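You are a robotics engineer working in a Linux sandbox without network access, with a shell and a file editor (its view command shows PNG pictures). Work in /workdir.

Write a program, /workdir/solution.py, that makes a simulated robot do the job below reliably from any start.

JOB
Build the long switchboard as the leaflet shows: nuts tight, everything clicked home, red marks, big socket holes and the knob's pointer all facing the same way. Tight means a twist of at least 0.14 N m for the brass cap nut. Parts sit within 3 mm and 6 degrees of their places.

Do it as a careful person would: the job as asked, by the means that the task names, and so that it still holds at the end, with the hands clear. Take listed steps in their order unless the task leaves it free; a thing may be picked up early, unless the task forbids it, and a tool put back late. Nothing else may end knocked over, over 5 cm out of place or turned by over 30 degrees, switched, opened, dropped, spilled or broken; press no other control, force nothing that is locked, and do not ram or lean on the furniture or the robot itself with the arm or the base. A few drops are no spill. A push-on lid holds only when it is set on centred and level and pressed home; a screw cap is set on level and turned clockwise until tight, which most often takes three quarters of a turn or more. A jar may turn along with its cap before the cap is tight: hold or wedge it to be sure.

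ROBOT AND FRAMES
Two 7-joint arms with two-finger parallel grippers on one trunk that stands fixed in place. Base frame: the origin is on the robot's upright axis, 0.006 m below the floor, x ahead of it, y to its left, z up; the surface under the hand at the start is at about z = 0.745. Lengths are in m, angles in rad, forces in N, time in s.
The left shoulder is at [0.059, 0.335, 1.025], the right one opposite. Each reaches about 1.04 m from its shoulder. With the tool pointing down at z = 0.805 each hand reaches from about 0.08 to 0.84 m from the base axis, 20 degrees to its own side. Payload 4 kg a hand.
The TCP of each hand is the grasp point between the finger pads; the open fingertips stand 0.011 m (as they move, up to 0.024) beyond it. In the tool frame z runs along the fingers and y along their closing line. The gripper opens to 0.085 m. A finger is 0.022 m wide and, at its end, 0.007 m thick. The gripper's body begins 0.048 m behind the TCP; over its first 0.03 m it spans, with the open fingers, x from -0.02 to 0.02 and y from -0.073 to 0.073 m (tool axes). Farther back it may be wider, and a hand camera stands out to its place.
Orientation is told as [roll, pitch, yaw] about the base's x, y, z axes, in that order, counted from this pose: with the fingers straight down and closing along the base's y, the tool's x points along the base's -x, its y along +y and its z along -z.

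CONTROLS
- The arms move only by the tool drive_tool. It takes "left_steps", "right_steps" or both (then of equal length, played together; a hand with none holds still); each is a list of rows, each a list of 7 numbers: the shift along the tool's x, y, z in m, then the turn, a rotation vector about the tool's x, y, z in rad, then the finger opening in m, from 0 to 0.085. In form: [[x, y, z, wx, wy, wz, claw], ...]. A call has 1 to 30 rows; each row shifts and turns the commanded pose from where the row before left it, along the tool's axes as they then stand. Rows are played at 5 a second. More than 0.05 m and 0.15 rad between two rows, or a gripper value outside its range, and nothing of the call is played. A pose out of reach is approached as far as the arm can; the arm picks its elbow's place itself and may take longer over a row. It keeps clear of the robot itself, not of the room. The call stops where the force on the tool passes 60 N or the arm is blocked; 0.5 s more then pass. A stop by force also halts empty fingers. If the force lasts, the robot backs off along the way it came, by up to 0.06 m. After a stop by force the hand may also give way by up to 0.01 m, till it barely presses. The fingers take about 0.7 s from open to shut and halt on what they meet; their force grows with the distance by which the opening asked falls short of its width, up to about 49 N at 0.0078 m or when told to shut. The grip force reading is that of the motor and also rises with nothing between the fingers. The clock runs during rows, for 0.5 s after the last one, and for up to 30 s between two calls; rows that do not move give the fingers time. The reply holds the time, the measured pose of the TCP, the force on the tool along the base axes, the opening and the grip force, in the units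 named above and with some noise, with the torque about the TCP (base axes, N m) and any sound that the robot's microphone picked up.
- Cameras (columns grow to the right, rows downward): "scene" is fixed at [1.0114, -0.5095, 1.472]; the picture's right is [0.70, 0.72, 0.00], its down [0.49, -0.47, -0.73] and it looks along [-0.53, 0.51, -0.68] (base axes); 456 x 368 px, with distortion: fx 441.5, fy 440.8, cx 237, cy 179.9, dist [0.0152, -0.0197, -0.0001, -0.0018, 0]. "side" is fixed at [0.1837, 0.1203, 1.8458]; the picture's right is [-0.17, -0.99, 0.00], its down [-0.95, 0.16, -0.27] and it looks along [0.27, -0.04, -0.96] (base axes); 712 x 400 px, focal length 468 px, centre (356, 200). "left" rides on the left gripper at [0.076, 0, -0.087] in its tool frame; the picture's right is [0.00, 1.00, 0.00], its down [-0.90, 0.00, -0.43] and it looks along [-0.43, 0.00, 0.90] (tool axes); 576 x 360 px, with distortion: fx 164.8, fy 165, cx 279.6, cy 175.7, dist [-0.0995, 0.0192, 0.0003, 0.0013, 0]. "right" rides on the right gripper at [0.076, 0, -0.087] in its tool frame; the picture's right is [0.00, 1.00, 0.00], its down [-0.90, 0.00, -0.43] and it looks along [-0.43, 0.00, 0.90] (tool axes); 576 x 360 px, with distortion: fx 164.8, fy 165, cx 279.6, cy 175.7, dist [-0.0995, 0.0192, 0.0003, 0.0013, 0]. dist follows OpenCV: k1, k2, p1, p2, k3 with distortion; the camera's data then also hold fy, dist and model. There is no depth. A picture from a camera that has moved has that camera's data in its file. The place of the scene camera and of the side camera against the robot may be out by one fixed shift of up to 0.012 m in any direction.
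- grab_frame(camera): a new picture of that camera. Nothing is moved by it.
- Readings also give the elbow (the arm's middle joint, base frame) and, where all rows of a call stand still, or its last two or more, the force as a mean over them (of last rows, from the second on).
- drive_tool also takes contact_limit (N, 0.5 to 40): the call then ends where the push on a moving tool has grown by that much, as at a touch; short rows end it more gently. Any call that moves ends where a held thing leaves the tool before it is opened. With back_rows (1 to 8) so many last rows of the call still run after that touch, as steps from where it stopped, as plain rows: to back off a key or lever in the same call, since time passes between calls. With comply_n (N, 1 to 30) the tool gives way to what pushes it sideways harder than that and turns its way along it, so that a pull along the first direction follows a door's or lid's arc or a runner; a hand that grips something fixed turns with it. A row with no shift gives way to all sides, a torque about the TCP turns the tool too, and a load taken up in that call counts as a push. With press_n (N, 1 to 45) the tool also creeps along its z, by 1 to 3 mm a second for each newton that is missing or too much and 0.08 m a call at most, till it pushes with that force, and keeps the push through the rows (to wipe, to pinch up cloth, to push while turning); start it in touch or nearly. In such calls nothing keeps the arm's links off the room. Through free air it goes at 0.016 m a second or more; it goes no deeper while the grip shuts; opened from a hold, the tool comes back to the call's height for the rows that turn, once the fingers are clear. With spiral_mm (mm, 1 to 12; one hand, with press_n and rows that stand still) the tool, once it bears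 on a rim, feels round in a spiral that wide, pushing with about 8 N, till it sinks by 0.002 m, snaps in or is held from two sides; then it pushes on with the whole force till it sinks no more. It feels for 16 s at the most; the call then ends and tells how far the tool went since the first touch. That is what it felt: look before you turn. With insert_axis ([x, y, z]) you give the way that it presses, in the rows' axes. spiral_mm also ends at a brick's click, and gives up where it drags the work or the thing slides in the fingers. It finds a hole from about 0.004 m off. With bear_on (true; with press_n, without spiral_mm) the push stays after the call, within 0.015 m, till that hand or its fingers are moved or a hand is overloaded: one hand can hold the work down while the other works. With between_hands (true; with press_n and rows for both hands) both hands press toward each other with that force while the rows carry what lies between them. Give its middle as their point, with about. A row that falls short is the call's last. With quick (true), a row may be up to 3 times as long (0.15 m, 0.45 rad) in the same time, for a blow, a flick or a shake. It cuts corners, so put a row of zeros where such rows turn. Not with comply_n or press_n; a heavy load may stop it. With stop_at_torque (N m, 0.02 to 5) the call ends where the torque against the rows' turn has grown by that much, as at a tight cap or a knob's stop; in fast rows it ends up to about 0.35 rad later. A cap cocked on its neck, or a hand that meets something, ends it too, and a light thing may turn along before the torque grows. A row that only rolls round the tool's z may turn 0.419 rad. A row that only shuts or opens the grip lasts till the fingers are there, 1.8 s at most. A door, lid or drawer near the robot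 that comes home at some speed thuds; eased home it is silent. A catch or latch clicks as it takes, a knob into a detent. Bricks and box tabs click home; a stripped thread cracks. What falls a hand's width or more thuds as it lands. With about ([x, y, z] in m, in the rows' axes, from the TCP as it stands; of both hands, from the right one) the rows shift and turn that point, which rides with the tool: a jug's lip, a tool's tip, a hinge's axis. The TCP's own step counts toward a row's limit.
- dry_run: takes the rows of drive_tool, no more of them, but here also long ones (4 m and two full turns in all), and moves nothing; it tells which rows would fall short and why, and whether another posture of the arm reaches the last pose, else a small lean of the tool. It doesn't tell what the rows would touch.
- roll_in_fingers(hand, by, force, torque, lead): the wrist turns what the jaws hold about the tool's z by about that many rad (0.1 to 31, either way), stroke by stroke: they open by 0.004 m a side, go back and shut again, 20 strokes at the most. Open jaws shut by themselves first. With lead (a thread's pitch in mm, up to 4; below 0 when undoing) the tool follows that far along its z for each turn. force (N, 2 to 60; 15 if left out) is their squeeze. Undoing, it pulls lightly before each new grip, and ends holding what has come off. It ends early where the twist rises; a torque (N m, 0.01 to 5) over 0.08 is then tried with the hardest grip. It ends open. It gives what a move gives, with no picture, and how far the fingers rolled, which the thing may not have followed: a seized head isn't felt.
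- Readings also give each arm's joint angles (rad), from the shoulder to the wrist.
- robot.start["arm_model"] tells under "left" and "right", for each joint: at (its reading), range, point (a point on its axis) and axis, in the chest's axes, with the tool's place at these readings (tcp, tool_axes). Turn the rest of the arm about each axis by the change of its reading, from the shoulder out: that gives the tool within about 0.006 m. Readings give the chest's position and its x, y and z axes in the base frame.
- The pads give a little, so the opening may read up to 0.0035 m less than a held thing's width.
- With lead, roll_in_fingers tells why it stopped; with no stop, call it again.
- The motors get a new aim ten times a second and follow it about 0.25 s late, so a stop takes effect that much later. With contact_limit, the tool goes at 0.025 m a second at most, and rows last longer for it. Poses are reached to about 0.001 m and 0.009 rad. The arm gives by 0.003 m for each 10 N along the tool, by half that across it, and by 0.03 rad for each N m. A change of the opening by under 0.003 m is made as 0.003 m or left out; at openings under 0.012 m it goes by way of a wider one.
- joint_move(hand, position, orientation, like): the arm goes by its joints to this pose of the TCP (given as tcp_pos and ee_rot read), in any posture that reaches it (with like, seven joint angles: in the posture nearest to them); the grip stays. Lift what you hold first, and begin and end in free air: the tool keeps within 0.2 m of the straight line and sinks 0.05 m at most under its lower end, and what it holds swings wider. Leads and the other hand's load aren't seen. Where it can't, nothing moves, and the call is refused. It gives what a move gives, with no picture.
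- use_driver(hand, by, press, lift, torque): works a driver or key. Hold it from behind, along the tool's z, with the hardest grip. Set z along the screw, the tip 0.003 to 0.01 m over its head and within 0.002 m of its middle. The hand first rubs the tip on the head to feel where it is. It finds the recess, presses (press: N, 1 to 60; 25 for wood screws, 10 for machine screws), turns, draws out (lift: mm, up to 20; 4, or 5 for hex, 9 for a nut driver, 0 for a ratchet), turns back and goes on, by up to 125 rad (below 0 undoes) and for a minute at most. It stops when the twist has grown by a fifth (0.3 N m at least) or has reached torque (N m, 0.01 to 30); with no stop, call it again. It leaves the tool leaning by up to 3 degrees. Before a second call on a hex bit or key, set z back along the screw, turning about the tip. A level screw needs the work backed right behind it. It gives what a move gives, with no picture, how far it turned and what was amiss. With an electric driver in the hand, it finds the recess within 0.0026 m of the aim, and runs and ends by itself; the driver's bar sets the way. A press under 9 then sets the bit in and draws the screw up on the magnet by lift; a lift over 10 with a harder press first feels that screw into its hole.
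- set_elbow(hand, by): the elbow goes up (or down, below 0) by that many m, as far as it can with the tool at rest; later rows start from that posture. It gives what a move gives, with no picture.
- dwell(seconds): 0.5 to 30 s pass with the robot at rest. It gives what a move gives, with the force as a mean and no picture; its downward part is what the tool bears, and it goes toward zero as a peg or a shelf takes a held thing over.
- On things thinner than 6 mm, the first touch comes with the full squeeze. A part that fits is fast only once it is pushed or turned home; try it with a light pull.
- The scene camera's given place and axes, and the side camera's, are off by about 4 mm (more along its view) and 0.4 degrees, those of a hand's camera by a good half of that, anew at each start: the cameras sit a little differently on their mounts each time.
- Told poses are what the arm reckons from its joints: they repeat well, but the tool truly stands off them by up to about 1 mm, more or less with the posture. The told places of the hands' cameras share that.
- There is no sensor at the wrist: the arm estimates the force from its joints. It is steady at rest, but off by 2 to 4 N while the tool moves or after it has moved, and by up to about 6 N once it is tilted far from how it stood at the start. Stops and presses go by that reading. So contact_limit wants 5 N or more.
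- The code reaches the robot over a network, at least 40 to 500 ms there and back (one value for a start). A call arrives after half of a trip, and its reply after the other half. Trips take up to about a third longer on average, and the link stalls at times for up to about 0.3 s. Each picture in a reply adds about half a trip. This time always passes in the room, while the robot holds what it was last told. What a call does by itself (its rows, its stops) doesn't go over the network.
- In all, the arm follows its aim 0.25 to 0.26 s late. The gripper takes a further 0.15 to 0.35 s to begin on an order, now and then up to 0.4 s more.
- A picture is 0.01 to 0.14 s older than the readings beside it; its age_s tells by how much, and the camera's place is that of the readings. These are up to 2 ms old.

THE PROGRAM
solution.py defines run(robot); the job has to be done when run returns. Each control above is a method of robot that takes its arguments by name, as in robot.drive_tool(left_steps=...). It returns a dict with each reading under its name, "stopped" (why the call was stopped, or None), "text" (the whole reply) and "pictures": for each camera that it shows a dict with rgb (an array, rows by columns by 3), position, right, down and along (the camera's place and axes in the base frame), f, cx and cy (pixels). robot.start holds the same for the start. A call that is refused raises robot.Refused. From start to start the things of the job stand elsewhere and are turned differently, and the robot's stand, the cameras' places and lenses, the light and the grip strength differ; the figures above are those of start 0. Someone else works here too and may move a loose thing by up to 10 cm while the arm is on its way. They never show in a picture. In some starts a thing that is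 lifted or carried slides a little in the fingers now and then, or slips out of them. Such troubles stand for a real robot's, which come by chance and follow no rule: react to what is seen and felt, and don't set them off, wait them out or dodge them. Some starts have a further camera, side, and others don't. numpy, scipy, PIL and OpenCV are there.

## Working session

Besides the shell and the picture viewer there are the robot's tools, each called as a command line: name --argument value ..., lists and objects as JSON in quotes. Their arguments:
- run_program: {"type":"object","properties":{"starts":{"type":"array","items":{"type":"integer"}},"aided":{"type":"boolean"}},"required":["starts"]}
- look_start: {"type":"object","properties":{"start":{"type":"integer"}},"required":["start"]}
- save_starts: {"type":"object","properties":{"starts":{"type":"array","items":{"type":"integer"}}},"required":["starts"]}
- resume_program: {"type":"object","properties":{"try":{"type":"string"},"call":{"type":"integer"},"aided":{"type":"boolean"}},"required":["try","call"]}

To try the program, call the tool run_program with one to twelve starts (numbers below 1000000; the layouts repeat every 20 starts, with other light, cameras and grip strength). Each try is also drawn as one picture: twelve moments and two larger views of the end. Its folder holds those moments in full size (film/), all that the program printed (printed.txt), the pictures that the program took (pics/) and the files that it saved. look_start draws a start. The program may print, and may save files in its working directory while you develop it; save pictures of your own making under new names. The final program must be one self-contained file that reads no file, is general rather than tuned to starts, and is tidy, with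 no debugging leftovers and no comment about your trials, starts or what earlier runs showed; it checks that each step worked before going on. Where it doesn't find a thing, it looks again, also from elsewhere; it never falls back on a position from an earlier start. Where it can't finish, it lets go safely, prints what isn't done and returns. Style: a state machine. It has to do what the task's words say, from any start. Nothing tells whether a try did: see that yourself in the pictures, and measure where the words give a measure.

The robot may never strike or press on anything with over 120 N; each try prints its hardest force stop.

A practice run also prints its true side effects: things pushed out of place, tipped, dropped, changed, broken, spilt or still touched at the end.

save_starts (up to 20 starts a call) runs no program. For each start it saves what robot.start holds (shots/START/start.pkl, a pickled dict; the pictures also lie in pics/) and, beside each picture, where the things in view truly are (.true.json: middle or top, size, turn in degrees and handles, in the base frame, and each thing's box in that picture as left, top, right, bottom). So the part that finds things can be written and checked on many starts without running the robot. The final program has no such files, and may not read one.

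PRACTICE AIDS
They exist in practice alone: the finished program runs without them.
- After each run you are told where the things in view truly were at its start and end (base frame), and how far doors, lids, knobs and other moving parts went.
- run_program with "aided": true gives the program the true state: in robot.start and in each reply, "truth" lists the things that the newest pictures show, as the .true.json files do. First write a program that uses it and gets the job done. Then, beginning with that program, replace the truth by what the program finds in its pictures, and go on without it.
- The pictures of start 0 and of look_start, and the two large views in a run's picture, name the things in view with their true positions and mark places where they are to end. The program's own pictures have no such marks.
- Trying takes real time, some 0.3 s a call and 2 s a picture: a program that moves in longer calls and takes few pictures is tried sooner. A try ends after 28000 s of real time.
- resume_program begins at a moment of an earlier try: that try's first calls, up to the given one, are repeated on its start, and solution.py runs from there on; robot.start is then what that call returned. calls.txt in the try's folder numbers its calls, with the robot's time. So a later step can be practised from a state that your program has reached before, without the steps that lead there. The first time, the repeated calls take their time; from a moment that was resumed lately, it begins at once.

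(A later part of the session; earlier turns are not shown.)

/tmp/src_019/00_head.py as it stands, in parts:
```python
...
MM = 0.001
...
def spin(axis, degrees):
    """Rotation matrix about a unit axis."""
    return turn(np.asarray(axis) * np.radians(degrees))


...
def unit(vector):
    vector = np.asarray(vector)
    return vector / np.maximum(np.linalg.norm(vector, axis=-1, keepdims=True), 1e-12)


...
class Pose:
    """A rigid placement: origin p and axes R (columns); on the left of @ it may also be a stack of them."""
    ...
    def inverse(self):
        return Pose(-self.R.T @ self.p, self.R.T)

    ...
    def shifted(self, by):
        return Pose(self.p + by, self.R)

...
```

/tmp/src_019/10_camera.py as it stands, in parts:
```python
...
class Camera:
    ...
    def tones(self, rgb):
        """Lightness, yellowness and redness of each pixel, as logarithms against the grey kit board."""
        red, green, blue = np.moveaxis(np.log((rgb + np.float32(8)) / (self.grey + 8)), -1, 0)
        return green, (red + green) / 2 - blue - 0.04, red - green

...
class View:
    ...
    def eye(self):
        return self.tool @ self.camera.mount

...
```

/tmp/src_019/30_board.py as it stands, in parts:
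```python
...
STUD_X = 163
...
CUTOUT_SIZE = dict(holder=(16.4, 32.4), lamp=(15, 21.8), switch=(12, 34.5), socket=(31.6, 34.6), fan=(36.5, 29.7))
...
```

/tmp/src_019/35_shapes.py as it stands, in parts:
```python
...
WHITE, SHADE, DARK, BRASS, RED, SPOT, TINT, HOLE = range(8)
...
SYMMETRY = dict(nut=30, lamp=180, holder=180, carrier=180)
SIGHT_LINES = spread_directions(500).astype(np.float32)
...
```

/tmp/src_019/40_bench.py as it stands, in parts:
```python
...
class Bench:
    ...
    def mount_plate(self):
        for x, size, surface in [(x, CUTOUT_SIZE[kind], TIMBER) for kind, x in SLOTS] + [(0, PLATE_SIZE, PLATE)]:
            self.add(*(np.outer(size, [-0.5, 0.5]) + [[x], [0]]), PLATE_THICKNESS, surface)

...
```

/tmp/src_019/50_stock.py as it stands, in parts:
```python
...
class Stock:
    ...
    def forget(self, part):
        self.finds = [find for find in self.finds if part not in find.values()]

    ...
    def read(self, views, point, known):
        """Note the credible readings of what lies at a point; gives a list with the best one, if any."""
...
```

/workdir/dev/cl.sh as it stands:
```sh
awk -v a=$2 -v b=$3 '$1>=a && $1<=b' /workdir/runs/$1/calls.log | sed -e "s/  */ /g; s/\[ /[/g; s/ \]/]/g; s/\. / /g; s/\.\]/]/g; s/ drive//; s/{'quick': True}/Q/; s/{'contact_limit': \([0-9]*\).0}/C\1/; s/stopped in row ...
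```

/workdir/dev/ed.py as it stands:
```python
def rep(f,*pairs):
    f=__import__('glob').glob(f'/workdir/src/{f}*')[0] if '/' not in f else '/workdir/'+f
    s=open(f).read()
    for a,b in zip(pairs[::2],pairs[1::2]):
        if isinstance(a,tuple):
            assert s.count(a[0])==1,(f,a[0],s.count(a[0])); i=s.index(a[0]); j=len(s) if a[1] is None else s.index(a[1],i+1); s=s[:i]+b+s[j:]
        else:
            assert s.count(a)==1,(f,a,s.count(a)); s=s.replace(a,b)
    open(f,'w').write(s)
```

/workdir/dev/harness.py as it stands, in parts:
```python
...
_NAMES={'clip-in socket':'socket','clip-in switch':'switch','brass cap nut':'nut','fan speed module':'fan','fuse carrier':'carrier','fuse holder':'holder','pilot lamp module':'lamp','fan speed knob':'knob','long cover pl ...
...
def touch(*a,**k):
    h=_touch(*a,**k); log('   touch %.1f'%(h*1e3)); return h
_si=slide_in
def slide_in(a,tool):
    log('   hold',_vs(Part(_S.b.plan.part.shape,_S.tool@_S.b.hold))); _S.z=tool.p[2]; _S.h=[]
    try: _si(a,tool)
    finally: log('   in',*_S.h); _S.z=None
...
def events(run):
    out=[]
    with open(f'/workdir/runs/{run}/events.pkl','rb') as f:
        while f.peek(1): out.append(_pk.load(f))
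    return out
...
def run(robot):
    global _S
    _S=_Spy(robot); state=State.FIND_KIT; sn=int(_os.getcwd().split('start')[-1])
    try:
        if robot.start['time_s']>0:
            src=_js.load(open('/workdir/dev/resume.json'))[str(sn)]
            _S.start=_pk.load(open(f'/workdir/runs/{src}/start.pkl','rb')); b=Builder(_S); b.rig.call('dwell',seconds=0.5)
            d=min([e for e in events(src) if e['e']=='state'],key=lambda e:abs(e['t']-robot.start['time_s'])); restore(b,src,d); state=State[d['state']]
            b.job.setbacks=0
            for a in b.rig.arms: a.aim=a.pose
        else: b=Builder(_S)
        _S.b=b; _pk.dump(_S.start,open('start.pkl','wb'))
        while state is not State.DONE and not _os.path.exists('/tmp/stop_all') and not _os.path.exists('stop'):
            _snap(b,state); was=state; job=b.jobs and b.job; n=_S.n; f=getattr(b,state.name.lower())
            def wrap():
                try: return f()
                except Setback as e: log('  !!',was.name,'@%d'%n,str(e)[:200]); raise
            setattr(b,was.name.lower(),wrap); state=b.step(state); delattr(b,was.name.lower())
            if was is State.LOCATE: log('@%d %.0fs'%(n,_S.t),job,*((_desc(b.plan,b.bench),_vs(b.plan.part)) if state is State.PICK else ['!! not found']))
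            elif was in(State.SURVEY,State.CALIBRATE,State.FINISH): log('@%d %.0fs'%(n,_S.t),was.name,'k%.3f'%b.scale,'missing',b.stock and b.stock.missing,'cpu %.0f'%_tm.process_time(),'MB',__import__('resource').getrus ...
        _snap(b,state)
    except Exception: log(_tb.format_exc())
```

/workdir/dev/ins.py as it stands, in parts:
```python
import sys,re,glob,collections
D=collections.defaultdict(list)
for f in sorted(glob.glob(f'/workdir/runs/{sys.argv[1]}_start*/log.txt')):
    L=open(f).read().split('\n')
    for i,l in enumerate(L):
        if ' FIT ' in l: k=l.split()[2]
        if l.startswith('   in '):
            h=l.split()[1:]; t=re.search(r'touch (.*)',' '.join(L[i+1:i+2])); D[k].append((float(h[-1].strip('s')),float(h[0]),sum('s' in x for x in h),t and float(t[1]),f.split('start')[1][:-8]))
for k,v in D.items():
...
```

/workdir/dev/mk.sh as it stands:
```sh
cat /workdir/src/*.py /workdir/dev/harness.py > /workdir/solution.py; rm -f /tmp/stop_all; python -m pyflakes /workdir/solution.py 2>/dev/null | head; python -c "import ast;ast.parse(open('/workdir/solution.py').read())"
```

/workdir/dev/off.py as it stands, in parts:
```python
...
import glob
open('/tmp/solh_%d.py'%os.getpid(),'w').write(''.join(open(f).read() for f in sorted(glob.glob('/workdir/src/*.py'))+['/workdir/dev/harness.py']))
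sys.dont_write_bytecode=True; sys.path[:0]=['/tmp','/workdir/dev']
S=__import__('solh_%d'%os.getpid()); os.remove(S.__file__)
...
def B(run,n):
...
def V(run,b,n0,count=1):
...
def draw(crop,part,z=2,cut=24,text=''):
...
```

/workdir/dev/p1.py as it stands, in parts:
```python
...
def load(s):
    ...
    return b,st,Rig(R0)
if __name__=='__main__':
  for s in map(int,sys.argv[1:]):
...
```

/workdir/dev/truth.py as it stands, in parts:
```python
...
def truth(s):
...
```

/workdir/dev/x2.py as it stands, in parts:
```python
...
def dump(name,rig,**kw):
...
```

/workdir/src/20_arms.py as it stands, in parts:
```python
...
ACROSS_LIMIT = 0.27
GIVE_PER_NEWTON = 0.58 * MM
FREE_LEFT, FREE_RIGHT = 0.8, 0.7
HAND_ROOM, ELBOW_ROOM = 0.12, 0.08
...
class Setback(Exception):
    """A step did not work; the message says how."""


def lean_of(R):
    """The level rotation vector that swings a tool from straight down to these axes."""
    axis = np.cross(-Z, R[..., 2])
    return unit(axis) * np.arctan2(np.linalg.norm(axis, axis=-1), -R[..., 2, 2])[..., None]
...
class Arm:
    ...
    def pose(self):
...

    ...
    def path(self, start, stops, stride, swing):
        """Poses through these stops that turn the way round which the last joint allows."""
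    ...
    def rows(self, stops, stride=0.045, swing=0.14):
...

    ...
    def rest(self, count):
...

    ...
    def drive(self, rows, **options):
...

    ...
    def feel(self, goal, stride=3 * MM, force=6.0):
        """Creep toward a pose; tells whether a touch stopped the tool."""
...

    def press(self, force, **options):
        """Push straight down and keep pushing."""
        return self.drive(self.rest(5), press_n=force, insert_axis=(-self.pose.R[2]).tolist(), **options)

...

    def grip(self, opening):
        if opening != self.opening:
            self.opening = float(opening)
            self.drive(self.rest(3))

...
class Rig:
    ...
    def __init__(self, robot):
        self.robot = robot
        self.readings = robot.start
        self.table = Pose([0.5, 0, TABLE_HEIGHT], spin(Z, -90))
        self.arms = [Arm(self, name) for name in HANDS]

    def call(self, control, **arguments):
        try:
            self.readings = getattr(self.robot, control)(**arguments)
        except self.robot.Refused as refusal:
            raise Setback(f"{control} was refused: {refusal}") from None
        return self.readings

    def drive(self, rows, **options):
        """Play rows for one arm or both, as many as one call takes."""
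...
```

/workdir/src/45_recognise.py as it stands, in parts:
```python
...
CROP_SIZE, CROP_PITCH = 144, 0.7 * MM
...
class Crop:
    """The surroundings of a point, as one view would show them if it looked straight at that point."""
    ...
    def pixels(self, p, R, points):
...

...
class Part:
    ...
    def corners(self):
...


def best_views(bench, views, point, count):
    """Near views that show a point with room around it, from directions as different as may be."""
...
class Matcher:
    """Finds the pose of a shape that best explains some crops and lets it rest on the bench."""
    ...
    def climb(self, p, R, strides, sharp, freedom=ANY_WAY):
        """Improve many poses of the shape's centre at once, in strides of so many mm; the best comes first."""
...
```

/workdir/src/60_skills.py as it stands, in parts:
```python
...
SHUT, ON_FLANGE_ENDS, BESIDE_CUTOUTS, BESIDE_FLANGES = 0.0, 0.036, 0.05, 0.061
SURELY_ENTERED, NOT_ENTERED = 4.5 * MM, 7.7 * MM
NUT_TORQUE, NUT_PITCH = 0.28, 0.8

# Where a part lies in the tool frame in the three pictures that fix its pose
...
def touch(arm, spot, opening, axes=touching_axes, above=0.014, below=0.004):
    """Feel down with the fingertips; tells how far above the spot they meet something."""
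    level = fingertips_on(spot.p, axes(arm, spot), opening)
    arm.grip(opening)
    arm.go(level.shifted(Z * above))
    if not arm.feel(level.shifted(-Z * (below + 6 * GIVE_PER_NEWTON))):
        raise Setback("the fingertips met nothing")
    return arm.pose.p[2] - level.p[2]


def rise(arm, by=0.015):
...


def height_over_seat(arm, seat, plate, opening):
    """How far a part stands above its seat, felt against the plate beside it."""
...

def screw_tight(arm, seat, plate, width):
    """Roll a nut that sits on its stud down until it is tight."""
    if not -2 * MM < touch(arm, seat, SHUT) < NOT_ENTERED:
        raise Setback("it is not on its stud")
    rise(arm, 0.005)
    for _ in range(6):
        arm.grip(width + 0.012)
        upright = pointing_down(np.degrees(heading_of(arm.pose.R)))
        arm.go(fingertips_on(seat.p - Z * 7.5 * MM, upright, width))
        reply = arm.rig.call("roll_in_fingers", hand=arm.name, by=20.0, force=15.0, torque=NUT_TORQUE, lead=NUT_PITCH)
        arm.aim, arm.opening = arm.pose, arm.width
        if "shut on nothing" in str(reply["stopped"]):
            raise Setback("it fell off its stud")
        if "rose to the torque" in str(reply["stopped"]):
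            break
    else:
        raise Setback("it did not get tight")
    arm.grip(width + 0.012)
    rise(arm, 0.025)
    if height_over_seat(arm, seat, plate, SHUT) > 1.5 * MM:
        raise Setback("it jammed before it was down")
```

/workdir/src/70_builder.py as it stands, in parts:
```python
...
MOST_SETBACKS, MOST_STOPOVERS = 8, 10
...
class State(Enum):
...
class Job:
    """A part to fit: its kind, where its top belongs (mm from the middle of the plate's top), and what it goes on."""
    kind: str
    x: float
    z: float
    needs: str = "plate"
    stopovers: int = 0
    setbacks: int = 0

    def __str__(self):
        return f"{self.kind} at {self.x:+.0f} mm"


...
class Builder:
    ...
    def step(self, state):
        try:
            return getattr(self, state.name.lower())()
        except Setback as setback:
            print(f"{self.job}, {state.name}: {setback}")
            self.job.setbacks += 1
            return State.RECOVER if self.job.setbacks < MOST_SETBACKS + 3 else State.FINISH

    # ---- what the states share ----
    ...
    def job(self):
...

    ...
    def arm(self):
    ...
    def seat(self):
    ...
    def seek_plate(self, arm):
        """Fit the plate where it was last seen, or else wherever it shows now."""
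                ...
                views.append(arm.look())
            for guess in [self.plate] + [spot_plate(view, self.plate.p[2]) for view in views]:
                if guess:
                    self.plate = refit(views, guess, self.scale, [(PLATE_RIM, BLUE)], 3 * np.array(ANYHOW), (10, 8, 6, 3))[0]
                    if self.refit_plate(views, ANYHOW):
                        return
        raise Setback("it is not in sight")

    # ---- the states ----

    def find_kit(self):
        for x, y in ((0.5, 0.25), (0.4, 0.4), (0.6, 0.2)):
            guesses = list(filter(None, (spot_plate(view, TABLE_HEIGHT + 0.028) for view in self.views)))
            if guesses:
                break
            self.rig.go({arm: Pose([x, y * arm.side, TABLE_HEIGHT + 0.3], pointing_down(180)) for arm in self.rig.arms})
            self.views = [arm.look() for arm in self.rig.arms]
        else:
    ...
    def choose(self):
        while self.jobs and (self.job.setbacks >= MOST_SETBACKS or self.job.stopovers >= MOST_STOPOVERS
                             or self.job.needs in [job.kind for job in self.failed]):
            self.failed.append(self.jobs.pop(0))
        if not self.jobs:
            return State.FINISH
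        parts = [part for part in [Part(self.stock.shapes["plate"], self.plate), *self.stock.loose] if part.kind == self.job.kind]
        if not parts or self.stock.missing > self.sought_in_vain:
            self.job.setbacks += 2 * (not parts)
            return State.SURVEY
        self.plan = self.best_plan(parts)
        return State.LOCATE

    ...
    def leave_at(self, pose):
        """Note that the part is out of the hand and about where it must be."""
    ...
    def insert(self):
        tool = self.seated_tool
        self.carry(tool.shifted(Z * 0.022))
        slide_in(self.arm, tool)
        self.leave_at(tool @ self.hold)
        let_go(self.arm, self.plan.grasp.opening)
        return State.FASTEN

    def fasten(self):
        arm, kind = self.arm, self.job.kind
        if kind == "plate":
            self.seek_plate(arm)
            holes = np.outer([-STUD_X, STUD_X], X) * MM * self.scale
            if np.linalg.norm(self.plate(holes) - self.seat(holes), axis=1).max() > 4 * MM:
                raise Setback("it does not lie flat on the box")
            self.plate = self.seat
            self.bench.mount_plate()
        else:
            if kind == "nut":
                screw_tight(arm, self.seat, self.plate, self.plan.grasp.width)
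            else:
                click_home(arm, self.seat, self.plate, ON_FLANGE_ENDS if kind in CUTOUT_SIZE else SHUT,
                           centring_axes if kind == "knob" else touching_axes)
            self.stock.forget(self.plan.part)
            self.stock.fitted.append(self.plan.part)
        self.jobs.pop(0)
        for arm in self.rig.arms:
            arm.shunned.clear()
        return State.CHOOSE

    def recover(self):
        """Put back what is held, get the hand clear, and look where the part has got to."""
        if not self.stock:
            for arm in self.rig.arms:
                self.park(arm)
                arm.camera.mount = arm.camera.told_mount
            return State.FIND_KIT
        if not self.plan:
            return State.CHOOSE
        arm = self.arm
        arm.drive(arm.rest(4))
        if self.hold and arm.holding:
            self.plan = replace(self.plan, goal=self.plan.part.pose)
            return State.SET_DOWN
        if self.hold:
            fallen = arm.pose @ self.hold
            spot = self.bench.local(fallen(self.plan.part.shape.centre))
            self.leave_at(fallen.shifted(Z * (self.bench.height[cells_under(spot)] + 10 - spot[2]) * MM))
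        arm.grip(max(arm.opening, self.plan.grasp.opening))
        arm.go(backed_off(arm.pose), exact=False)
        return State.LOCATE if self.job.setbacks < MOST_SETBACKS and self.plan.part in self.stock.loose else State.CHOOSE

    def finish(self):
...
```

```bash
cd /workdir && for s in 2 8 9; do grep "'press_n': 45" runs/022_start$s/calls.log | sed 's/  */ /g; s/ q \[[^]]*\]//' | cut -c1-260; done; grep -c set_e runs/022_start*/calls.log
```

```text
47 76.1 drive l 5 {'press_n': 45} [433.1 82.8 792.6] [-0.1 0. 94.1] w 0.0502 F [2.2, -0.5, 0.8] room 0.46 stopped in row 5 (left hand): the held thing left the tool; the commanded pose is now the measured one
53 86.7 drive l 5 {'press_n': 45} [431.6 84.3 791.4] [-0.3 0.2 94. ] w 0.0513 F [-5.1, 2.5, 42.7] room 0.46 
60 97.9 drive l 5 {'press_n': 45} [429.1 84.8 789.3] [-0.2 0.2 94. ] w 0.0578 F [-5.0, 2.3, 42.9] room 0.47 
66 108.4 drive l 5 {'press_n': 45} [427. 87.6 774.2] [-0.7 0.5 94.4] w 0.0589 F [2.2, -1.0, 15.4] room 0.47 
78 129.8 drive r 5 {'press_n': 45} [ 450.6 -153.8 791.4] [ -0.2 -0.2 -86. ] w 0.0509 F [-8.5, -5.2, 45.5] room 0.49 
84 139.9 drive r 5 {'press_n': 45} [ 449.6 -153.6 792.5] [ 0.4 0.2 -85.3] w 0.0498 F [0.4, 1.2, 1.3] room 0.49 stopped in row 5 (right hand): the held thing left the tool; the commanded pose is now the measured one
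90 150.6 drive r 5 {'press_n': 45} [ 447.8 -153.5 790.5] [ 0.6 0. -85.7] w 0.0517 F [-4.5, -2.1, 44.9] room 0.49 
96 160.8 drive r 5 {'press_n': 45} [ 446.6 -154.2 790.6] [ 1. 0.1 -85.5] w 0.0509 F [-3.6, 0.7, 47.9] room 0.48 
47 77.7 drive l 5 {'press_n': 45} [606.9 101.1 786. ] [-0.2 0. 96.7] w 0.0497 F [-1.2, 1.0, 2.9] room 0.52 stopped in row 5 (left hand): the held thing left the tool; the commanded pose is now the measured one
53 88.9 drive l 5 {'press_n': 45} [601.6 105.4 785.6] [-0.3 0.2 96.6] w 0.05 F [-8.8, 5.8, 46.5] room 0.51 
60 100.4 drive l 5 {'press_n': 45} [599.2 104.5 783.6] [-0.6 0.1 96.6] w 0.0551 F [-9.8, 3.2, 46.4] room 0.52 
67 111.5 drive l 5 {'press_n': 45} [598.7 104.8 784.8] [-1.3 0.7 96.6] w 0.0521 F [-5.5, 1.0, 50.1] room 0.51 
80 135.0 drive r 5 {'press_n': 45} [ 630.1 -120.4 783.9] [-0.6 -0.7 96.8] w 0.0521 F [-9.5, -1.5, 45.1] room 0.65 
86 147.1 drive r 5 {'press_n': 45} [ 626.8 -121.3 783.4] [ 0.1 -0.2 96.6] w 0.05 F [0.4, 1.2, 1.1] room 0.64 stopped in row 5 (right hand): the held thing left the tool; the commanded pose is now the measured one
92 158.0 drive r 5 {'press_n': 45} [ 627.1 -121.4 783.2] [ 0. -0.3 96.5] w 0.05 F [1.4, 0.1, 0.3] room 0.64 stopped in row 5 (right hand): the held thing left the tool; the commanded pose is now the measured one
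98 169.6 drive r 5 {'press_n': 45} [ 623.3 -121.2 782.1] [-1.5 -0.4 96.6] w 0.0529 F [-6.8, -0.3, 48.6] room 0.64 
48 69.4 drive l 5 {'press_n': 45} [360.8 221.3 785.2] [ 0.2 -0.2 95.3] w 0.05 F [-6.0, 2.1, 45.2] room 0.60 
54 79.0 drive l 5 {'press_n': 45} [357.7 220.1 784.2] [-0.4 0. 95.3] w 0.0518 F [-3.9, 0.4, 42.3] room 0.60 
60 88.8 drive l 5 {'press_n': 45} [361.5 220.3 778.8] [-1.3 0.1 95.4] w 0.0533 F [4.1, -0.8, 21.6] room 0.61 
66 98.3 drive l 5 {'press_n': 45} [354.5 221.8 770.8] [-0.3 0. 95.2] w 0.054 F [0.2, -2.3, 14.6] room 0.61 
78 116.2 drive r 5 {'press_n': 45} [389.6 -12.2 783.7] [ 0.5 0.3 -84.7] w 0.0508 F [-0.7, -1.8, -0.6] room 0.36 stopped in row 5 (right hand): the held thing left the tool; the commanded pose is now the measured one
84 125.5 drive r 5 {'press_n': 45} [381.3 -15.4 783. ] [ 0.2 0.2 -84.7] w 0.05 F [-4.4, -6.9, 46.6] room 0.36 
90 134.2 drive r 5 {'press_n': 45} [380.7 -15.7 782.8] [ 0.4 0.2 -84.6] w 0.05 F [-3.2, -4.5, 46.7] room 0.37 
96 144.7 drive r 5 {'press_n': 45} [378.9 -15.7 782.2] [ 0.9 0.2 -84.5] w 0.0515 F [-3.7, -4.1, 49.2] room 0.37 
runs/022_start2/calls.log:3
runs/022_start8/calls.log:3
runs/022_start9/calls.log:3
```

```bash
cd /workdir
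python dev/ins.py 020; sh dev/cl.sh 020_start8 880 889 's/x//' ; grep -h "press_n': [234]" runs/020_start*/calls.log | grep -c stopped;  grep -h "press_n': [234]" runs/020_start*/calls.log | grep stopped | sed 's/  */ /g; s/ q \[[^]]*\]//' | cut -c1-200
```

```text
plate 10 spirals {0: 9, 1: 1} landed [14] 
   worst (final/touch/start) 1.6/None/s10 1.1/None/s13 1.0/None/s4 1.0/None/s7 1.0/None/s8 0.9/None/s19 0.9/None/s9
nut 20 spirals {1: 15, 0: 5} landed [5, 5, 5, 5, 5, 5, 5, 5, 6, 6, 6, 7, 10, 10, 11] 
   worst (final/touch/start) 6.5/5.3/s1 5.9/4.1/s13 5.4/4.6/s19 5.2/3.9/s4 5.2/3.8/s5 5.2/5.1/s9 5.1/4.5/s8
socket 20 spirals {0: 17, 1: 3} landed [5, 13, 15] 
   worst (final/touch/start) 6.0/2.4/s8 5.0/2.2/s10 3.9/1.5/s7 3.8/2.0/s10 3.4/2.5/s7 3.1/1.4/s8 2.7/1.5/s5
switch 51 spirals {0: 26, 1: 23, 3: 2} landed [5, 5, 5, 5, 6, 6, 6, 7, 7, 8, 8, 13, 13, 14, 14, 14, 14, 14, 15, 15, 17, 17, 19, 20, 21] 
   worst (final/touch/start) 17.5/None/s19 14.0/None/s19 7.5/3.9/s13 7.4/4.0/s1 7.4/1.5/s4 6.4/3.7/s10 6.2/3.2/s8
holder 10 spirals {0: 3, 1: 7} landed [5, 5, 15, 16, 17, 17, 18] 
   worst (final/touch/start) 7.5/3.5/s8 5.9/4.8/s10 5.5/3.0/s19 5.2/3.8/s3 5.1/3.8/s13 5.0/3.2/s5 4.9/3.6/s7
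lamp 13 spirals {1: 10, 3: 3} landed [4, 4, 6, 6, 7, 8, 16, 17, 18, 18, 19, 19, 20] 
   worst (final/touch/start) 9.3/None/s10 8.4/None/s10 8.0/None/s10 7.6/4.9/s10 7.1/4.8/s7 6.6/3.8/s3 6.4/2.4/s9
fan 10 spirals {1: 9, 0: 1} landed [5, 5, 6, 16, 16, 16, 17, 19, 19] 
   worst (final/touch/start) 7.4/5.9/s10 5.8/3.2/s19 5.5/3.2/s3 5.1/3.5/s4 5.0/3.8/s8 4.8/3.6/s5 4.4/3.8/s9
knob 10 spirals {0: 6, 1: 4} landed [11, 11, 12, 13] 
   worst (final/touch/start) 3.0/4.6/s10 2.2/3.1/s5 1.5/1.8/s19 1.3/1.4/s9 0.7/0.6/s13 0.7/1.6/s3 0.7/1.5/s7
carrier 10 spirals {1: 7, 0: 3} landed [11, 12, 12, 12, 13, 14, 17] 
   worst (final/touch/start) 4.7/5.2/s10 2.5/3.2/s5 2.2/None/s8 2.0/2.3/s3 1.9/2.1/s4 1.7/2.8/s9 1.2/1.8/s19
880 1832.7 l 3 [702.8 133.7 830] [1.1 7.8 -173.4] w 0.0227 F [-1.6, 0.8, 2.6] q [-0.099, 1.408, -1.587, 1.011, -1.593, -1.585, 2.117] 
881 1833.9 l 2 [699.1 134.8 855.9] [1 7.8 -173.4] w 0.0232 F [-0.3, 2.2, 1.1] q [-0.098, 1.368, -1.597, 1.002, -1.62, -1.614, 2.122] 
882 1835.6 l 3 [699.2 134.6 855.4] [1 7.8 -173.4] w 0.0 F [0.1, 3.0, 1.1] q [-0.098, 1.368, -1.595, 1.0, -1.62, -1.614, 2.122] 
883 1838.0 l 14 [702.4 134 851.9] [-2.4 2.7 137.7] w 0.0 F [-0.9, 3.2, 2.8] q [-0.044, 1.417, -1.688, 0.855, -1.566, -1.716, 3.061] 
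884 1839.0 l 7 [702.4 134.2 851.9] [-2.4 2.7 137.8] w 0.0 F [-0.9, 3.3, 2.8] q [-0.044, 1.417, -1.686, 0.855, -1.566, -1.716, 3.06] 
885 1840.0 l 7 [702.4 134.2 851.9] [-2.4 2.7 137.8] w 0.0 F [-0.9, 3.3, 2.8] q [-0.044, 1.417, -1.686, 0.855, -1.566, -1.716, 3.06] 
886 1840.9 l 7 [702.4 134.2 851.9] [-2.4 2.7 137.8] w 0.0 F [-0.9, 3.3, 2.8] q [-0.044, 1.417, -1.686, 0.855, -1.566, -1.716, 3.06] 
887 1842.5 l 4 [702.4 134.2 851.9] [-2.4 2.7 137.8] w 0.0 F [-0.9, 3.2, 2.8] q [-0.044, 1.417, -1.686, 0.855, -1.566, -1.716, 3.06] 
888 1844.6 l 3 [702.4 134.2 851.9] [-2.4 2.7 137.8] w 0.0227 F [-0.9, 3.3, 2.8] q [-0.044, 1.417, -1.686, 0.855, -1.566, -1.716, 3.06] 
889 1845.5 l 2 [701 136 866.9] [-2.4 2.7 137.8] w 0.0227 F [-1.8, 2.0, 1.4] q [-0.042, 1.393, -1.686, 0.845, -1.583, -1.731, 3.067] 
6
535 1146.5 drive l 5 {'press_n': 35} [555.4 -40.8 827.8] [ 0.1 -0.2 95.3] w 0.0364 F [0.4, 0.1, 0.6] snap stopped in row 1 (left hand): the held thing left the tool; the commanded pose is now the meas
1185 2243.9 drive l 5 {'press_n': 25} [713. 133.4 822.2] [-0.3 0.2 95.5] w 0.0332 F [0.9, -1.3, 3.1] stopped in row 5 (left hand): the force on the tool passed its limit at 60 N (the readings are from
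583 1262.6 drive r 5 {'press_n': 45} [585.9 -21.2 833.6] [ 0.2 0. -96.3] w 0.0365 F [0.3, -1.0, 2.3] stopped in row 4 (right hand): the held thing left the tool; the commanded pose is now the measured
264 740.9 drive r 5 {'press_n': 35} [564.2 45.7 826.5] [ 0. -0.1 -94.1] w 0.0369 F [0.9, -0.5, 0.7] snap stopped in row 3 (right hand): the held thing left the tool; the commanded pose is now the meas
320 801.3 drive r 5 {'press_n': 35} [572.6 23.6 834.9] [ 0.2 0.1 -89.2] w 0.0316 F [1.0, -0.2, -1.2] snap stopped in row 3 (right hand): the held thing left the tool; the commanded pose is now the mea
288 835.1 drive l 5 {'press_n': 35} [717. 33.1 824.9] [ 0. 9.9 96.8] w 0.0332 F [-1.9, 3.1, 3.3] snap stopped in row 5 (left hand): the held thing left the tool; the commanded pose is now the measured
```

```bash
cd /workdir && cat > /tmp/e.py <<'E'
import sys; sys.path.insert(0,'/workdir/dev')
from ed import rep
rep('20','''    """A step did not work; the message says how."""
''','''    """A step did not work; the message says how."""


class Astray(Setback):
    """A part is not in the seat where it was left."""
''',
('''    def press(self, force''','''    def grip('''),'''    def press(self, force, way=-Z, **options):
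        """Push one way and keep pushing; what exceeds the robot's own press is added by driving deeper."""
        self.drive(self.rest(5), press_n=min(force, MOST_PRESS), insert_axis=(unit(way) @ self.pose.R).tolist(), **options)
        if force > MOST_PRESS and not self.rig.readings["stopped"]:
            self.drive(self.rows([self.aim.shifted(way * (force - MOST_PRESS) * GIVE_PER_NEWTON)], MM) + self.rest(2))

    def ease(self, force, way=-Z):
        """Take back a push, which leaves the commanded pose beyond the tool unless a stop ended it."""
        if not self.rig.readings["stopped"]:
            self.drive(self.rows([self.aim.shifted(-way * force * GIVE_PER_NEWTON)], 0.008) + self.rest(1))
        self.aim = self.pose

''','''GIVE_PER_NEWTON = 0.58 * MM
''','''MOST_PRESS, GIVE_PER_NEWTON = 45, 0.58 * MM
''','''        self.table = Pose([0.5''','''        self.clicks = 0
        self.table = Pose([0.5''',
'''{refusal}") from None
''','''{refusal}") from None
        self.clicks += "snap" in str(self.readings.get("heard"))
''')
rep('60','''SURELY_ENTERED, NOT_ENTERED = 4.5 * MM, 7.7 * MM
NUT_TORQUE, NUT_PITCH = 0.28, 0.8
''','''SURELY_ENTERED, LOOSELY_SEATED = 4.5 * MM, 8.5 * MM
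NUT_TORQUE, NUT_PITCH = 0.28, 0.8

# A held part that stays so many mm above its seat has landed on the rim
ON_THE_RIM = dict(plate=9, nut=8, knob=8, carrier=9, switch=9.5, socket=9.5, holder=12, lamp=12, fan=12)
''',
'''        raise Setback("the fingertips met nothing")''','''        raise Astray("the fingertips met nothing")''',
('def slide_in(','def screw_tight'),'''def slide_in(arm, tool, on_the_rim):
    """Lower the held part into its seat, feeling round for the way in where it lands on the rim."""
    arm.feel(tool.shifted(Z * MM))
    for width, height in ((3, SURELY_ENTERED), (4, on_the_rim), (6, on_the_rim)):
        if arm.pose.p[2] - tool.p[2] > height:
            arm.press(9, spiral_mm=width)
            arm.ease(9)
    if arm.pose.p[2] - tool.p[2] > on_the_rim:
        raise Setback("it did not enter its seat")


def press_home(arm, seat, opening, axes, slant):
    """Press a part that sits loosely in its seat with the fingertips; tells whether it clicked.

    The arm thrusts outward as it yields, so the push is slanted toward the shoulder.
    """
    if not -2.5 * MM < touch(arm, seat, opening, axes) < LOOSELY_SEATED:
        raise Astray("it is not in its seat")
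    way, clicks = -Z - slant * unit((seat.p - arm.shoulder) * [1, 1, 0]), arm.rig.clicks
    for force in (25, 35, 45, 52):
        arm.press(force, way)
        if arm.rig.clicks > clicks:
            break
    arm.ease(force, way)
    rise(arm)
    return arm.rig.clicks > clicks


''',
'''touch(arm, seat, SHUT) < NOT_ENTERED:
        raise Setback(''','''touch(arm, seat, SHUT) < LOOSELY_SEATED:
        raise Astray(''','raise Setback("it fell off','raise Astray("it fell off')
rep('70','''    setbacks: int = 0
''','''    setbacks: float = 0
    seated: bool = False
''','''            self.job.setbacks += 1
            return State.RECOVER''','''            self.job.setbacks += 1
            self.job.seated &= not isinstance(setback, Astray)
            return State.RECOVER''',
'''        slide_in(self.arm, tool)
        self.leave_at(tool @ self.hold)
''','''        self.rig.clicks = 0
        slide_in(self.arm, tool, ON_THE_RIM[self.job.kind] * MM)
        self.leave_at(tool @ self.hold)
        self.job.seated = True
''',
('''    def fasten(self):''','''        self.jobs.pop(0)
        for arm'''),'''    def fasten(self):
        if self.job.kind == "plate":
            self.check_plate()
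        else:
            if self.job.kind == "nut":
                screw_tight(self.arm, self.seat, self.plate, self.plan.grasp.width)
            else:
                self.click_home()
            self.stock.forget(self.plan.part)
            self.stock.fitted.append(self.plan.part)
''','''    # ---- the states ----
''','''    def check_plate(self):
        self.seek_plate(self.arm)
        holes = np.outer([-STUD_X, STUD_X], X) * MM * self.scale
        if np.linalg.norm(self.plate(holes) - self.seat(holes), axis=1).max() > 4 * MM:
            raise Astray("it does not lie flat on the box")
        self.plate = self.seat
        self.bench.mount_plate()

    def click_home(self):
        """Press until it clicks; a part that clicked on its way in must be felt to lie flush."""
        opening = ON_FLANGE_ENDS if self.job.kind in CUTOUT_SIZE else SHUT
        axes = centring_axes if self.job.kind == "knob" else touching_axes
        if not press_home(self.arm, self.seat, opening, axes, (0.18, 0.28, 0.1)[int(self.job.setbacks) % 3]):
            if not self.rig.clicks or height_over_seat(self.arm, self.seat, self.plate, opening) > 0.7 * MM:
                raise Setback("it did not click home")

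    # ---- the states ----
''',
'''        return State.LOCATE if self.job.setbacks < MOST_SETBACKS and self.plan.part in self.stock.loose else State.CHOOSE
''','''        if self.job.setbacks >= MOST_SETBACKS:
            return State.CHOOSE
        return State.FASTEN if self.job.seated else State.LOCATE if self.plan.part in self.stock.loose else State.CHOOSE
''')
rep('dev/harness.py','def slide_in(a,tool):','def slide_in(a,tool,*r):','_si(a,tool)','_si(a,tool,*r)')
E
python /tmp/e.py; python dev/mock.py 020_start5 | tail -5
cat > dev/r5.py <<'E'
"""Re-run every LOCATE of some runs offline and compare with the truth. usage: r5.py out.pkl run..."""
import sys; sys.path.insert(0,'/workdir/dev')
from off import *
from multiprocessing import Pool
def locates(run):
    E=[e for e in events(run) if e['e']=='state']; Vn=[e['n'] for e in events(run) if e['e']=='view']
    return [(run,a['n'],c) for a,z in zip(E,E[1:]) if a['state']=='LOCATE' and a['jobs'][0]['kind']!='plate' for c in [sum(a['n']<n<=z['n'] for n in Vn)] if c>=3]
def truth_near(v,p):
    T=[t for t in v.truth or [] if t['name'] in S._NAMES and 'plate' not in t['name']]
    return min(T,key=lambda t:np.linalg.norm(t['centre']-p))
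def err(part,t):
    c=part.shape.corners; c=part.pose((c.min(0)+c.max(0))/2); sym=SYMMETRY.get(part.kind,360)
    yaw=(np.degrees(np.arctan2(part.pose.R[1,0],part.pose.R[0,0]))-t['yaw']+sym/2)%sym-sym/2
    return (c-t['centre'])*1e3,yaw*(part.kind!='nut'),part.pose.tilt-t['tilt']
def case(run,n,count=3):
    b=B(run,n); views=V(run,b,n,count); return b,views,b.plan.part
def one(a):
    b,views,part=case(*a); t=truth_near(views[-1],part.centre)
    if np.linalg.norm(t['centre']-part.centre)>.03 or np.linalg.norm(np.subtract(truth_near(views[0],part.centre)['centre'],t['centre']))>.002: return None
    b.stock.forget(part); t0=time.process_time(); got=b.stock.read(views,part.centre,b.stock.loose+b.stock.fitted); kind=S._NAMES[t['name']]
    f=b.stock.finds[-1]; p=f.get(kind)
    return dict(run=a[0],n=a[1],count=a[2],kind=kind,tilt=t['tilt'],score=p and p.score,err=p and err(p,t),rival=max([(q.score,k) for k,q in f.items() if k!=kind],default=(0,'')),cpu=time.process_time()-t0,margin=p and getattr(p,'margin',0))
def bad(r): return r['score'] is None or np.linalg.norm(r['err'][0][:2])>2.5 or abs(r['err'][0][2])>3.5 or abs(r['err'][1])>(3 if r['tilt']<20 else 8)and not 85<r['tilt']<95 or abs(r['err'][2])>7 or r['rival'][0]>r['score']
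if __name__=='__main__':
    jobs=[j for pat in sys.argv[2:] for run in sorted(glob.glob(f'/workdir/runs/{pat}_start*')) for j in locates(os.path.basename(run))]
    R=[r for r in Pool(2).map(one,jobs,4) if r]; pickle.dump(R,open(sys.argv[1],'wb'))
    print(len(R),'cases, cpu %.1f'%np.mean([r['cpu'] for r in R]),'bad',sum(map(bad,R)))
    for r in filter(bad,R): print(r['run'][1:3]+r['run'][9:].rjust(3),r['n'],r['kind'],'t%d'%r['tilt'],r['score'] and '%.0f %s y%.0f t%.0f'%(r['score'],*r['err']),'%.0f %s'%r['rival'])
E
time python dev/r5.py /tmp/r5a.pkl 020 019
```

```text
socket at +56 mm, FASTEN: it did not click home
switch at -68 mm, FASTEN: it did not click home
The switchboard is built.
robot s 890.5000000000015 calls 689 cpu 17.339249401
299 cases, cpu 1.6 bad 28
20 10 689 switch t54 399 [ 4.9 -5.3  6.4] y7 t76 538 lamp
20 10 753 switch t180 627 [-1.  -0.2 -0.1] y180 t0 713 holder
20 10 782 switch t180 626 [ 0.2  0.1 -0.2] y180 t0 675 holder
20 10 809 switch t70 441 [-0.3 -5.5  3.1] y178 t69 510 holder
20 10 834 switch t70 540 [5.4 0.9 2.1] y180 t66 631 holder
20 10 861 switch t70 545 [5.8 0.7 2.2] y-179 t67 637 holder
20 10 888 switch t70 541 [5.8 1.  2. ] y179 t67 634 holder
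20 10 915 switch t70 548 [5.7 1.  2.1] y178 t66 642 holder
20 10 939 switch t70 527 [5.9 0.4 2.3] y178 t67 628 holder
20 10 967 switch t70 534 [5.7 0.8 1.9] y-180 t66 603 socket
20 10 1227 knob t0 635 [ 0.   0.9 -0.8] y-4 t0 459 lamp
20 19 333 holder t26 1103 [-1.2  1.3  5.6] y2 t149 1126 lamp
20 19 357 holder t29 1143 [-2.   1.5  5.5] y-16 t109 1107 switch
20 19 396 holder t28 1068 [-1.5 -0.1  5.9] y-4 t146 1043 lamp
20 19 437 holder t29 1053 [-1.2  0.1  3.8] y10 t124 1050 lamp
20 19 465 holder t79 909 [-2.9 -0.1  1.5] y-1 t101 889 lamp
20 19 664 switch t180 1313 [0.2 0.1 0.9] y180 t0 1308 holder
20 19 754 holder t79 931 [-2.8 -0.2  1.3] y-0 t101 907 lamp
20  3 323 socket t160 1686 [-1.2  0.4  1.2] y-180 t2 837 lamp
20  3 350 socket t65 847 [10.6  1.2  5.8] y179 t66 704 holder
20  4 407 switch t10 1089 [-2.  -0.1  0.1] y-0 t-10 1157 lamp
20  4 471 switch t70 502 [ 2.  -5.6  3.9] y-178 t70 606 lamp
20  5 618 holder t79 810 [-0.   2.5  1.3] y-0 t101 792 lamp
20  7 468 switch t70 953 [-1.  -0.1 -1. ] y-179 t0 775 lamp
20  8 889 carrier t0 None 0 
20  9 427 switch t180 861 [-0.7  0.8  2.5] y173 t0 907 holder
19  0 605 lamp t3 1396 [ 2.6  0.5 -0.2] y-0 t-3 1286 holder
19 18 682 switch t77 1082 [-1.  -2.  -0.1] y175 t-1 893 lamp
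real	4m35.428s
user	8m45.405s
sys	0m2.809s
```

```bash
cd /workdir && cat > dev/r6.py <<'E'
import sys; sys.path.insert(0,'/workdir/dev')
from r5 import *
rows=[]
for a in sys.argv[1:]:
    r,s,n=a.split(':'); b,views,part=case(f'{int(r):03d}_start{s}',int(n)); t=truth_near(views[-1],part.centre); kind=S._NAMES[t['name']]
    b.stock.forget(part); known=b.stock.loose+b.stock.fitted; b.stock.read(views,part.centre,known); p=b.stock.finds[-1].get(kind)
    crops=[Crop(b.bench,v,np.array(t['centre']),[q for q in known if np.linalg.norm(q.centre-part.centre)<.09]) for v in views]
    ims=[draw(c,None,2,18,f'{a} {kind} t{t["tilt"]}'*(i==0)) for i,c in enumerate(crops)]
    for c in crops:
        c.rgb=(np.dstack([c.paints[k*CROP_SIZE:(k+1)*CROP_SIZE] for k in (WHITE,SHADE,SHADE)])*90+95); ims.append(draw(c,p,2,18))
    rows.append(np.hstack(ims))
cv2.imwrite('/tmp/a.png',np.vstack(rows)[...,::-1])
E
python dev/r6.py 20:10:834 20:19:357 20:19:465 20:3:350 20:4:471
```

```text
(no output)
```

View /tmp/a.png

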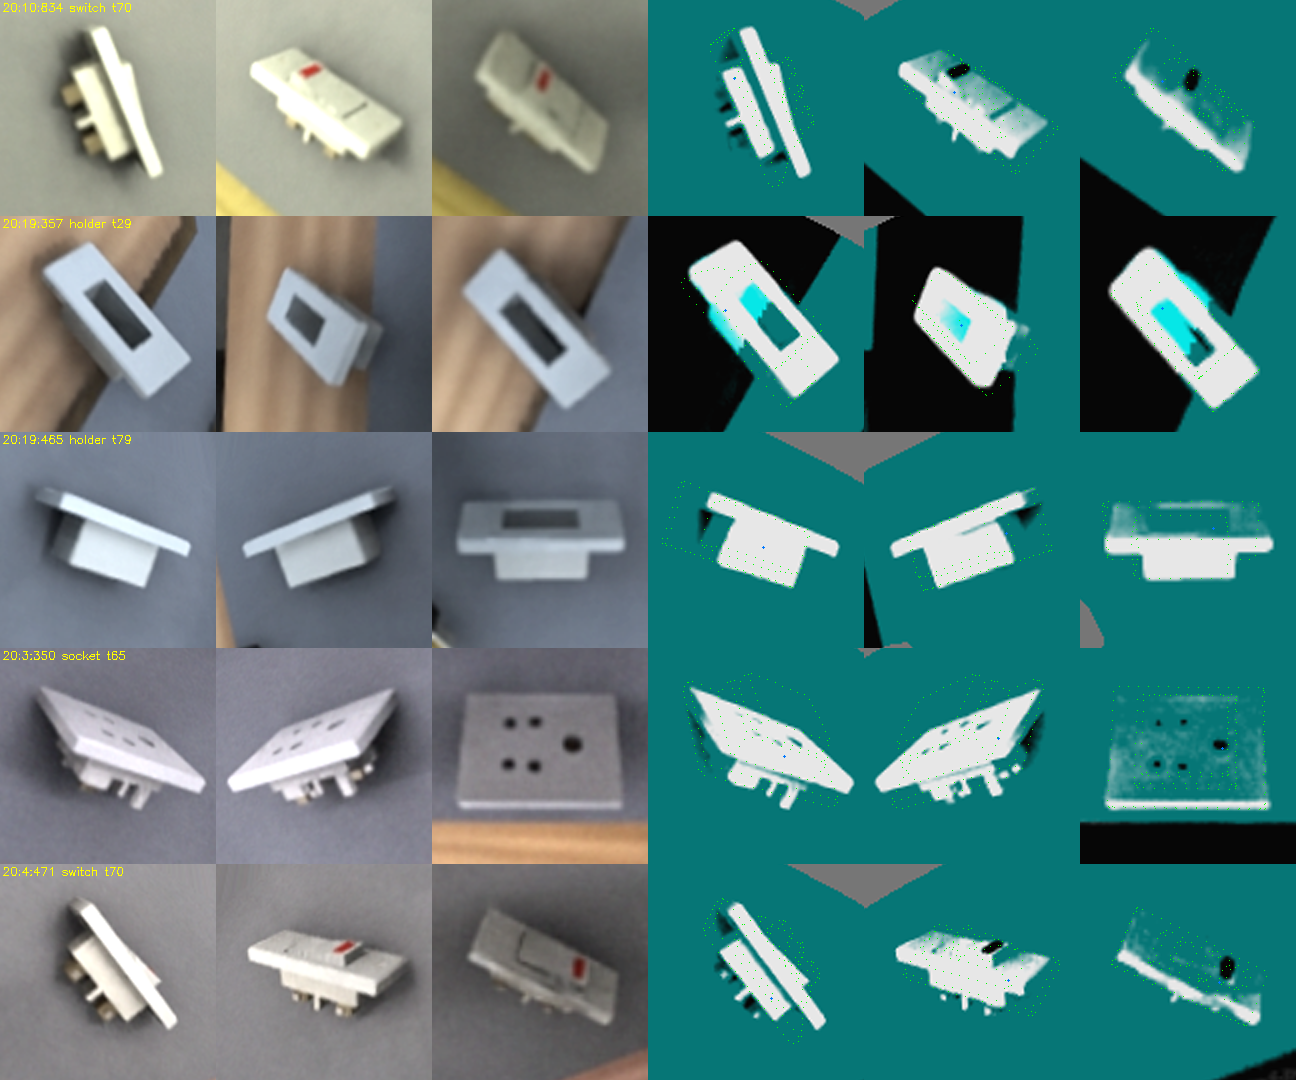

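```bash
cd /workdir && cat > dev/r7.py <<'E'
import sys; sys.path.insert(0,'/workdir/dev')
from r5 import *
def true_starts(shape,t):
    Rs=[]
    for az in range(0,360,15):
        R=spin(spin(Z,az)@X,t['tilt']); Rs.append(spin(Z,t['yaw']-np.degrees(np.arctan2(R[1,0],R[0,0])))@R)
    R=np.array(Rs); c=(shape.corners.min(0)+shape.corners.max(0))/2
    return np.array(t['centre'])+R@(shape.centre-c),R
def f(r):
    b,views,part=case(r['run'],r['n']); t=truth_near(views[-1],part.centre); b.stock.forget(part); known=b.stock.loose+b.stock.fitted
    crops=[Crop(b.bench,v,part.centre,[q for q in known if np.linalg.norm(q.centre-part.centre)<.09]) for v in best_views(b.bench,views,part.centre,4)]
    m=Matcher(b.bench,crops,b.stock.shapes[r['kind']]); p,R,sc=m.climb(*true_starts(m.shape,t),(1,.7,.5,.5,.3),True); q=m.part(p[0],R[0],sc[0])
    return '%s %d %s t%d found %.0f rival %.0f true %.0f %s y%.0f t%.0f  crops %d off %s'%(r['run'][1:3]+r['run'][9:].rjust(3),r['n'],r['kind'],r['tilt'],r['score'] or 0,r['rival'][0],sc[0],*err(q,t),len(crops),(part.centre-q.centre)*1e3)
if __name__=='__main__': print('\n'.join(Pool(2).map(f,[r for r in pickle.load(open(sys.argv[1],'rb')) if bad(r)])))
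E
python dev/r7.py /tmp/r5a.pkl
```

```text
20 10 689 switch t54 found 399 rival 538 true 347 [-1.6  0.8 -0.7] y1 t-0  crops 3 off [-0.  -0.5 -2.4]
20 10 753 switch t180 found 627 rival 713 true 606 [-1.2  0.  -0. ] y0 t-3  crops 3 off [ 0.8 -0.   0.2]
20 10 782 switch t180 found 626 rival 675 true 601 [-0.1  0.1  0.1] y-0 t-4  crops 3 off [-0.9  0.5 -3.3]
20 10 809 switch t70 found 441 rival 510 true 240 [-1.4  2.  -0.2] y-5 t1  crops 3 off [ 1.6 -5.7 -1. ]
20 10 834 switch t70 found 540 rival 631 true 489 [-2.3  0.3 -0.2] y-5 t0  crops 3 off [ 7.1  0.9 -1. ]
20 10 861 switch t70 found 545 rival 637 true 534 [-1.8 -0.2 -0.2] y-4 t0  crops 3 off [ 7.7  1.3 -1. ]
20 10 888 switch t70 found 541 rival 634 true 527 [-1.8  0.1 -0.3] y-5 t0  crops 3 off [ 6.6  0.9 -0.9]
20 10 915 switch t70 found 548 rival 642 true 528 [-1.9  0.4 -0.2] y-5 t1  crops 3 off [ 5.8  0.7 -1. ]
20 10 939 switch t70 found 527 rival 628 true 458 [-1.8 -0.5 -0.3] y4 t1  crops 3 off [ 6.6  0.7 -0.9]
20 10 967 switch t70 found 534 rival 603 true 512 [-2.   0.2 -0.3] y-5 t0  crops 3 off [ 6.8  0.9 -0.9]
20 10 1227 knob t0 found 635 rival 459 true 632 [ 0.   0.9 -0.9] y-1 t1  crops 3 off [-1.4 -3.9  0.4]
20 19 333 holder t26 found 1103 rival 1126 true 1591 [-0.  -1.  -0.8] y-1 t-0  crops 3 off [ 0.4 -1.2  0.2]
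20 19 357 holder t29 found 1143 rival 1107 true 1582 [ 1.1  0.3 -0.8] y2 t0  crops 3 off [-5.3  1.7  2.6]
20 19 396 holder t28 found 1068 rival 1043 true 1603 [ 0.5  0.3 -0.5] y-1 t-1  crops 3 off [ 0.7 -0.2  1.7]
20 19 437 holder t29 found 1053 rival 1050 true 1550 [ 0.6 -0.2 -1. ] y-2 t-0  crops 3 off [-1.4 -0.4  0.5]
20 19 465 holder t79 found 909 rival 889 true 1008 [-0.  -1.  -0.3] y-1 t-0  crops 3 off [ 0.  -2.7  0.2]
20 19 664 switch t180 found 1313 rival 1308 true 1287 [0.3 0.1 0.9] y-0 t-1  crops 3 off [-0.3  0.2 -0.6]
20 19 754 holder t79 found 931 rival 907 true 994 [ 0.  -1.2 -0.4] y-2 t1  crops 3 off [-2.6 -2.8 -2.8]
20  3 323 socket t160 found 1686 rival 837 true 1727 [-1.3  0.2  0.7] y-0 t0  crops 3 off [ 1.5  0.3 -0.1]
20  3 350 socket t65 found 847 rival 704 true 594 [-0.6  0.2  0.5] y1 t-0  crops 3 off [ 8.8 -0.8  1.9]
20  4 407 switch t10 found 1089 rival 1157 true 1109 [-0.8 -0.1 -0.6] y0 t-2  crops 3 off [ 0.4 -0.1  0.1]
20  4 471 switch t70 found 502 rival 606 true 573 [-0.6  1.3  0.6] y-0 t-0  crops 3 off [-0.2  0.4 -1.7]
20  5 618 holder t79 found 810 rival 792 true 961 [-0.3 -0.4 -0.4] y-0 t-1  crops 3 off [5.6 0.5 0.7]
20  7 468 switch t70 found 953 rival 775 true 946 [-0.9 -0.  -1.1] y2 t-2  crops 3 off [ 0.7  0.3 -1.4]
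20  8 889 carrier t0 found 0 rival 0 true -47 [ 0.3 -3.7  4.5] y1 t1  crops 3 off [-1.2  2.1 -7.6]
20  9 427 switch t180 found 861 rival 907 true 864 [0.1 0.2 0.6] y-1 t-1  crops 3 off [-1.3 -0.7  1.3]
19  0 605 lamp t3 found 1396 rival 1286 true 1396 [ 2.4  0.5 -0.2] y-0 t0  crops 3 off [-1.2 -0.1 -0.3]
19 18 682 switch t77 found 1082 rival 893 true 1100 [-1.  -1.9 -0.1] y-4 t-2  crops 3 off [ 3.7 -1.6 -2.9]
```

```bash
cd /workdir && cat > dev/r8.py <<'E'
import sys; sys.path.insert(0,'/workdir/dev')
from r7 import *
def g(r):
    b,views,part=case(r['run'],r['n']); t=truth_near(views[-1],part.centre); b.stock.forget(part)
    crops=[Crop(b.bench,v,part.centre) for v in views]
    m=Matcher(b.bench,crops,b.stock.shapes[r['kind']]); p,R,sc=m.climb(*true_starts(m.shape,t),(.7,.5,.3),True); q=m.part(p[0],R[0],sc[0]); sm=m.shape.fine; out=[]
    for c,v in zip(crops,views):
        pp=np.float32(c.eye.inverse(q.centre))[None]; RR=np.float32(c.eye.R.T@q.pose.R)[None]; to=-RR[0].T@unit(pp[0]); line=np.argmax(SIGHT_LINES@to)
        u,w=c.pixels(pp,RR,sm.points); L=cv2.remap(v.camera.tones(c.rgb)[0],u,w,cv2.INTER_LINEAR)[0]
        k=(sm.areas[line]>0)&(sm.paints<=SHADE)&(to@sm.normals>.35)
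        out.append(np.c_[(q.pose.R[2]@sm.normals)[k],L[k],np.full(k.sum(),t['tilt'])])
    return np.vstack(out)
R=[r for r in pickle.load(open('/tmp/r5a.pkl','rb')) if r['kind'] in('switch','holder','socket','lamp','knob','fan')]
R=[r for i,r in enumerate(R) if r['tilt']>5 or i%4==0]
D=np.vstack(Pool(2).map(g,R)); np.set_printoptions(precision=2)
for lo,hi in zip([-1,-.1,.1,.3,.5,.7,.85,.97],[-.1,.1,.3,.5,.7,.85,.97,1.1]):
    k=(D[:,0]>=lo)&(D[:,0]<hi); print(lo,k.sum(),np.percentile(D[k,1],[2,10,25,50,75,90,98]))
k=(D[:,0]>.9)&(D[:,2]>150); print('underside',k.sum(),np.percentile(D[k,1],[2,10,25,50,75,90,98]))
E
python dev/r8.py
```

```text
-1 137 [-0.68 -0.33 -0.1   0.09  0.33  0.42  0.46]
-0.1 10873 [-0.67 -0.4  -0.22 -0.02  0.17  0.33  0.52]
0.1 2321 [-0.59 -0.27 -0.1   0.06  0.26  0.43  0.59]
0.3 7239 [-0.51 -0.16 -0.01  0.2   0.37  0.48  0.67]
0.5 942 [-0.26 -0.1   0.06  0.38  0.48  0.55  0.63]
0.7 209 [-0.82 -0.06  0.17  0.39  0.57  0.61  0.67]
0.85 12773 [-0.15  0.19  0.4   0.56  0.67  0.77  0.84]
0.97 30387 [-0.19  0.24  0.43  0.64  0.73  0.8   0.88]
underside 3343 [-0.39 -0.09  0.14  0.37  0.57  0.67  0.85]
```

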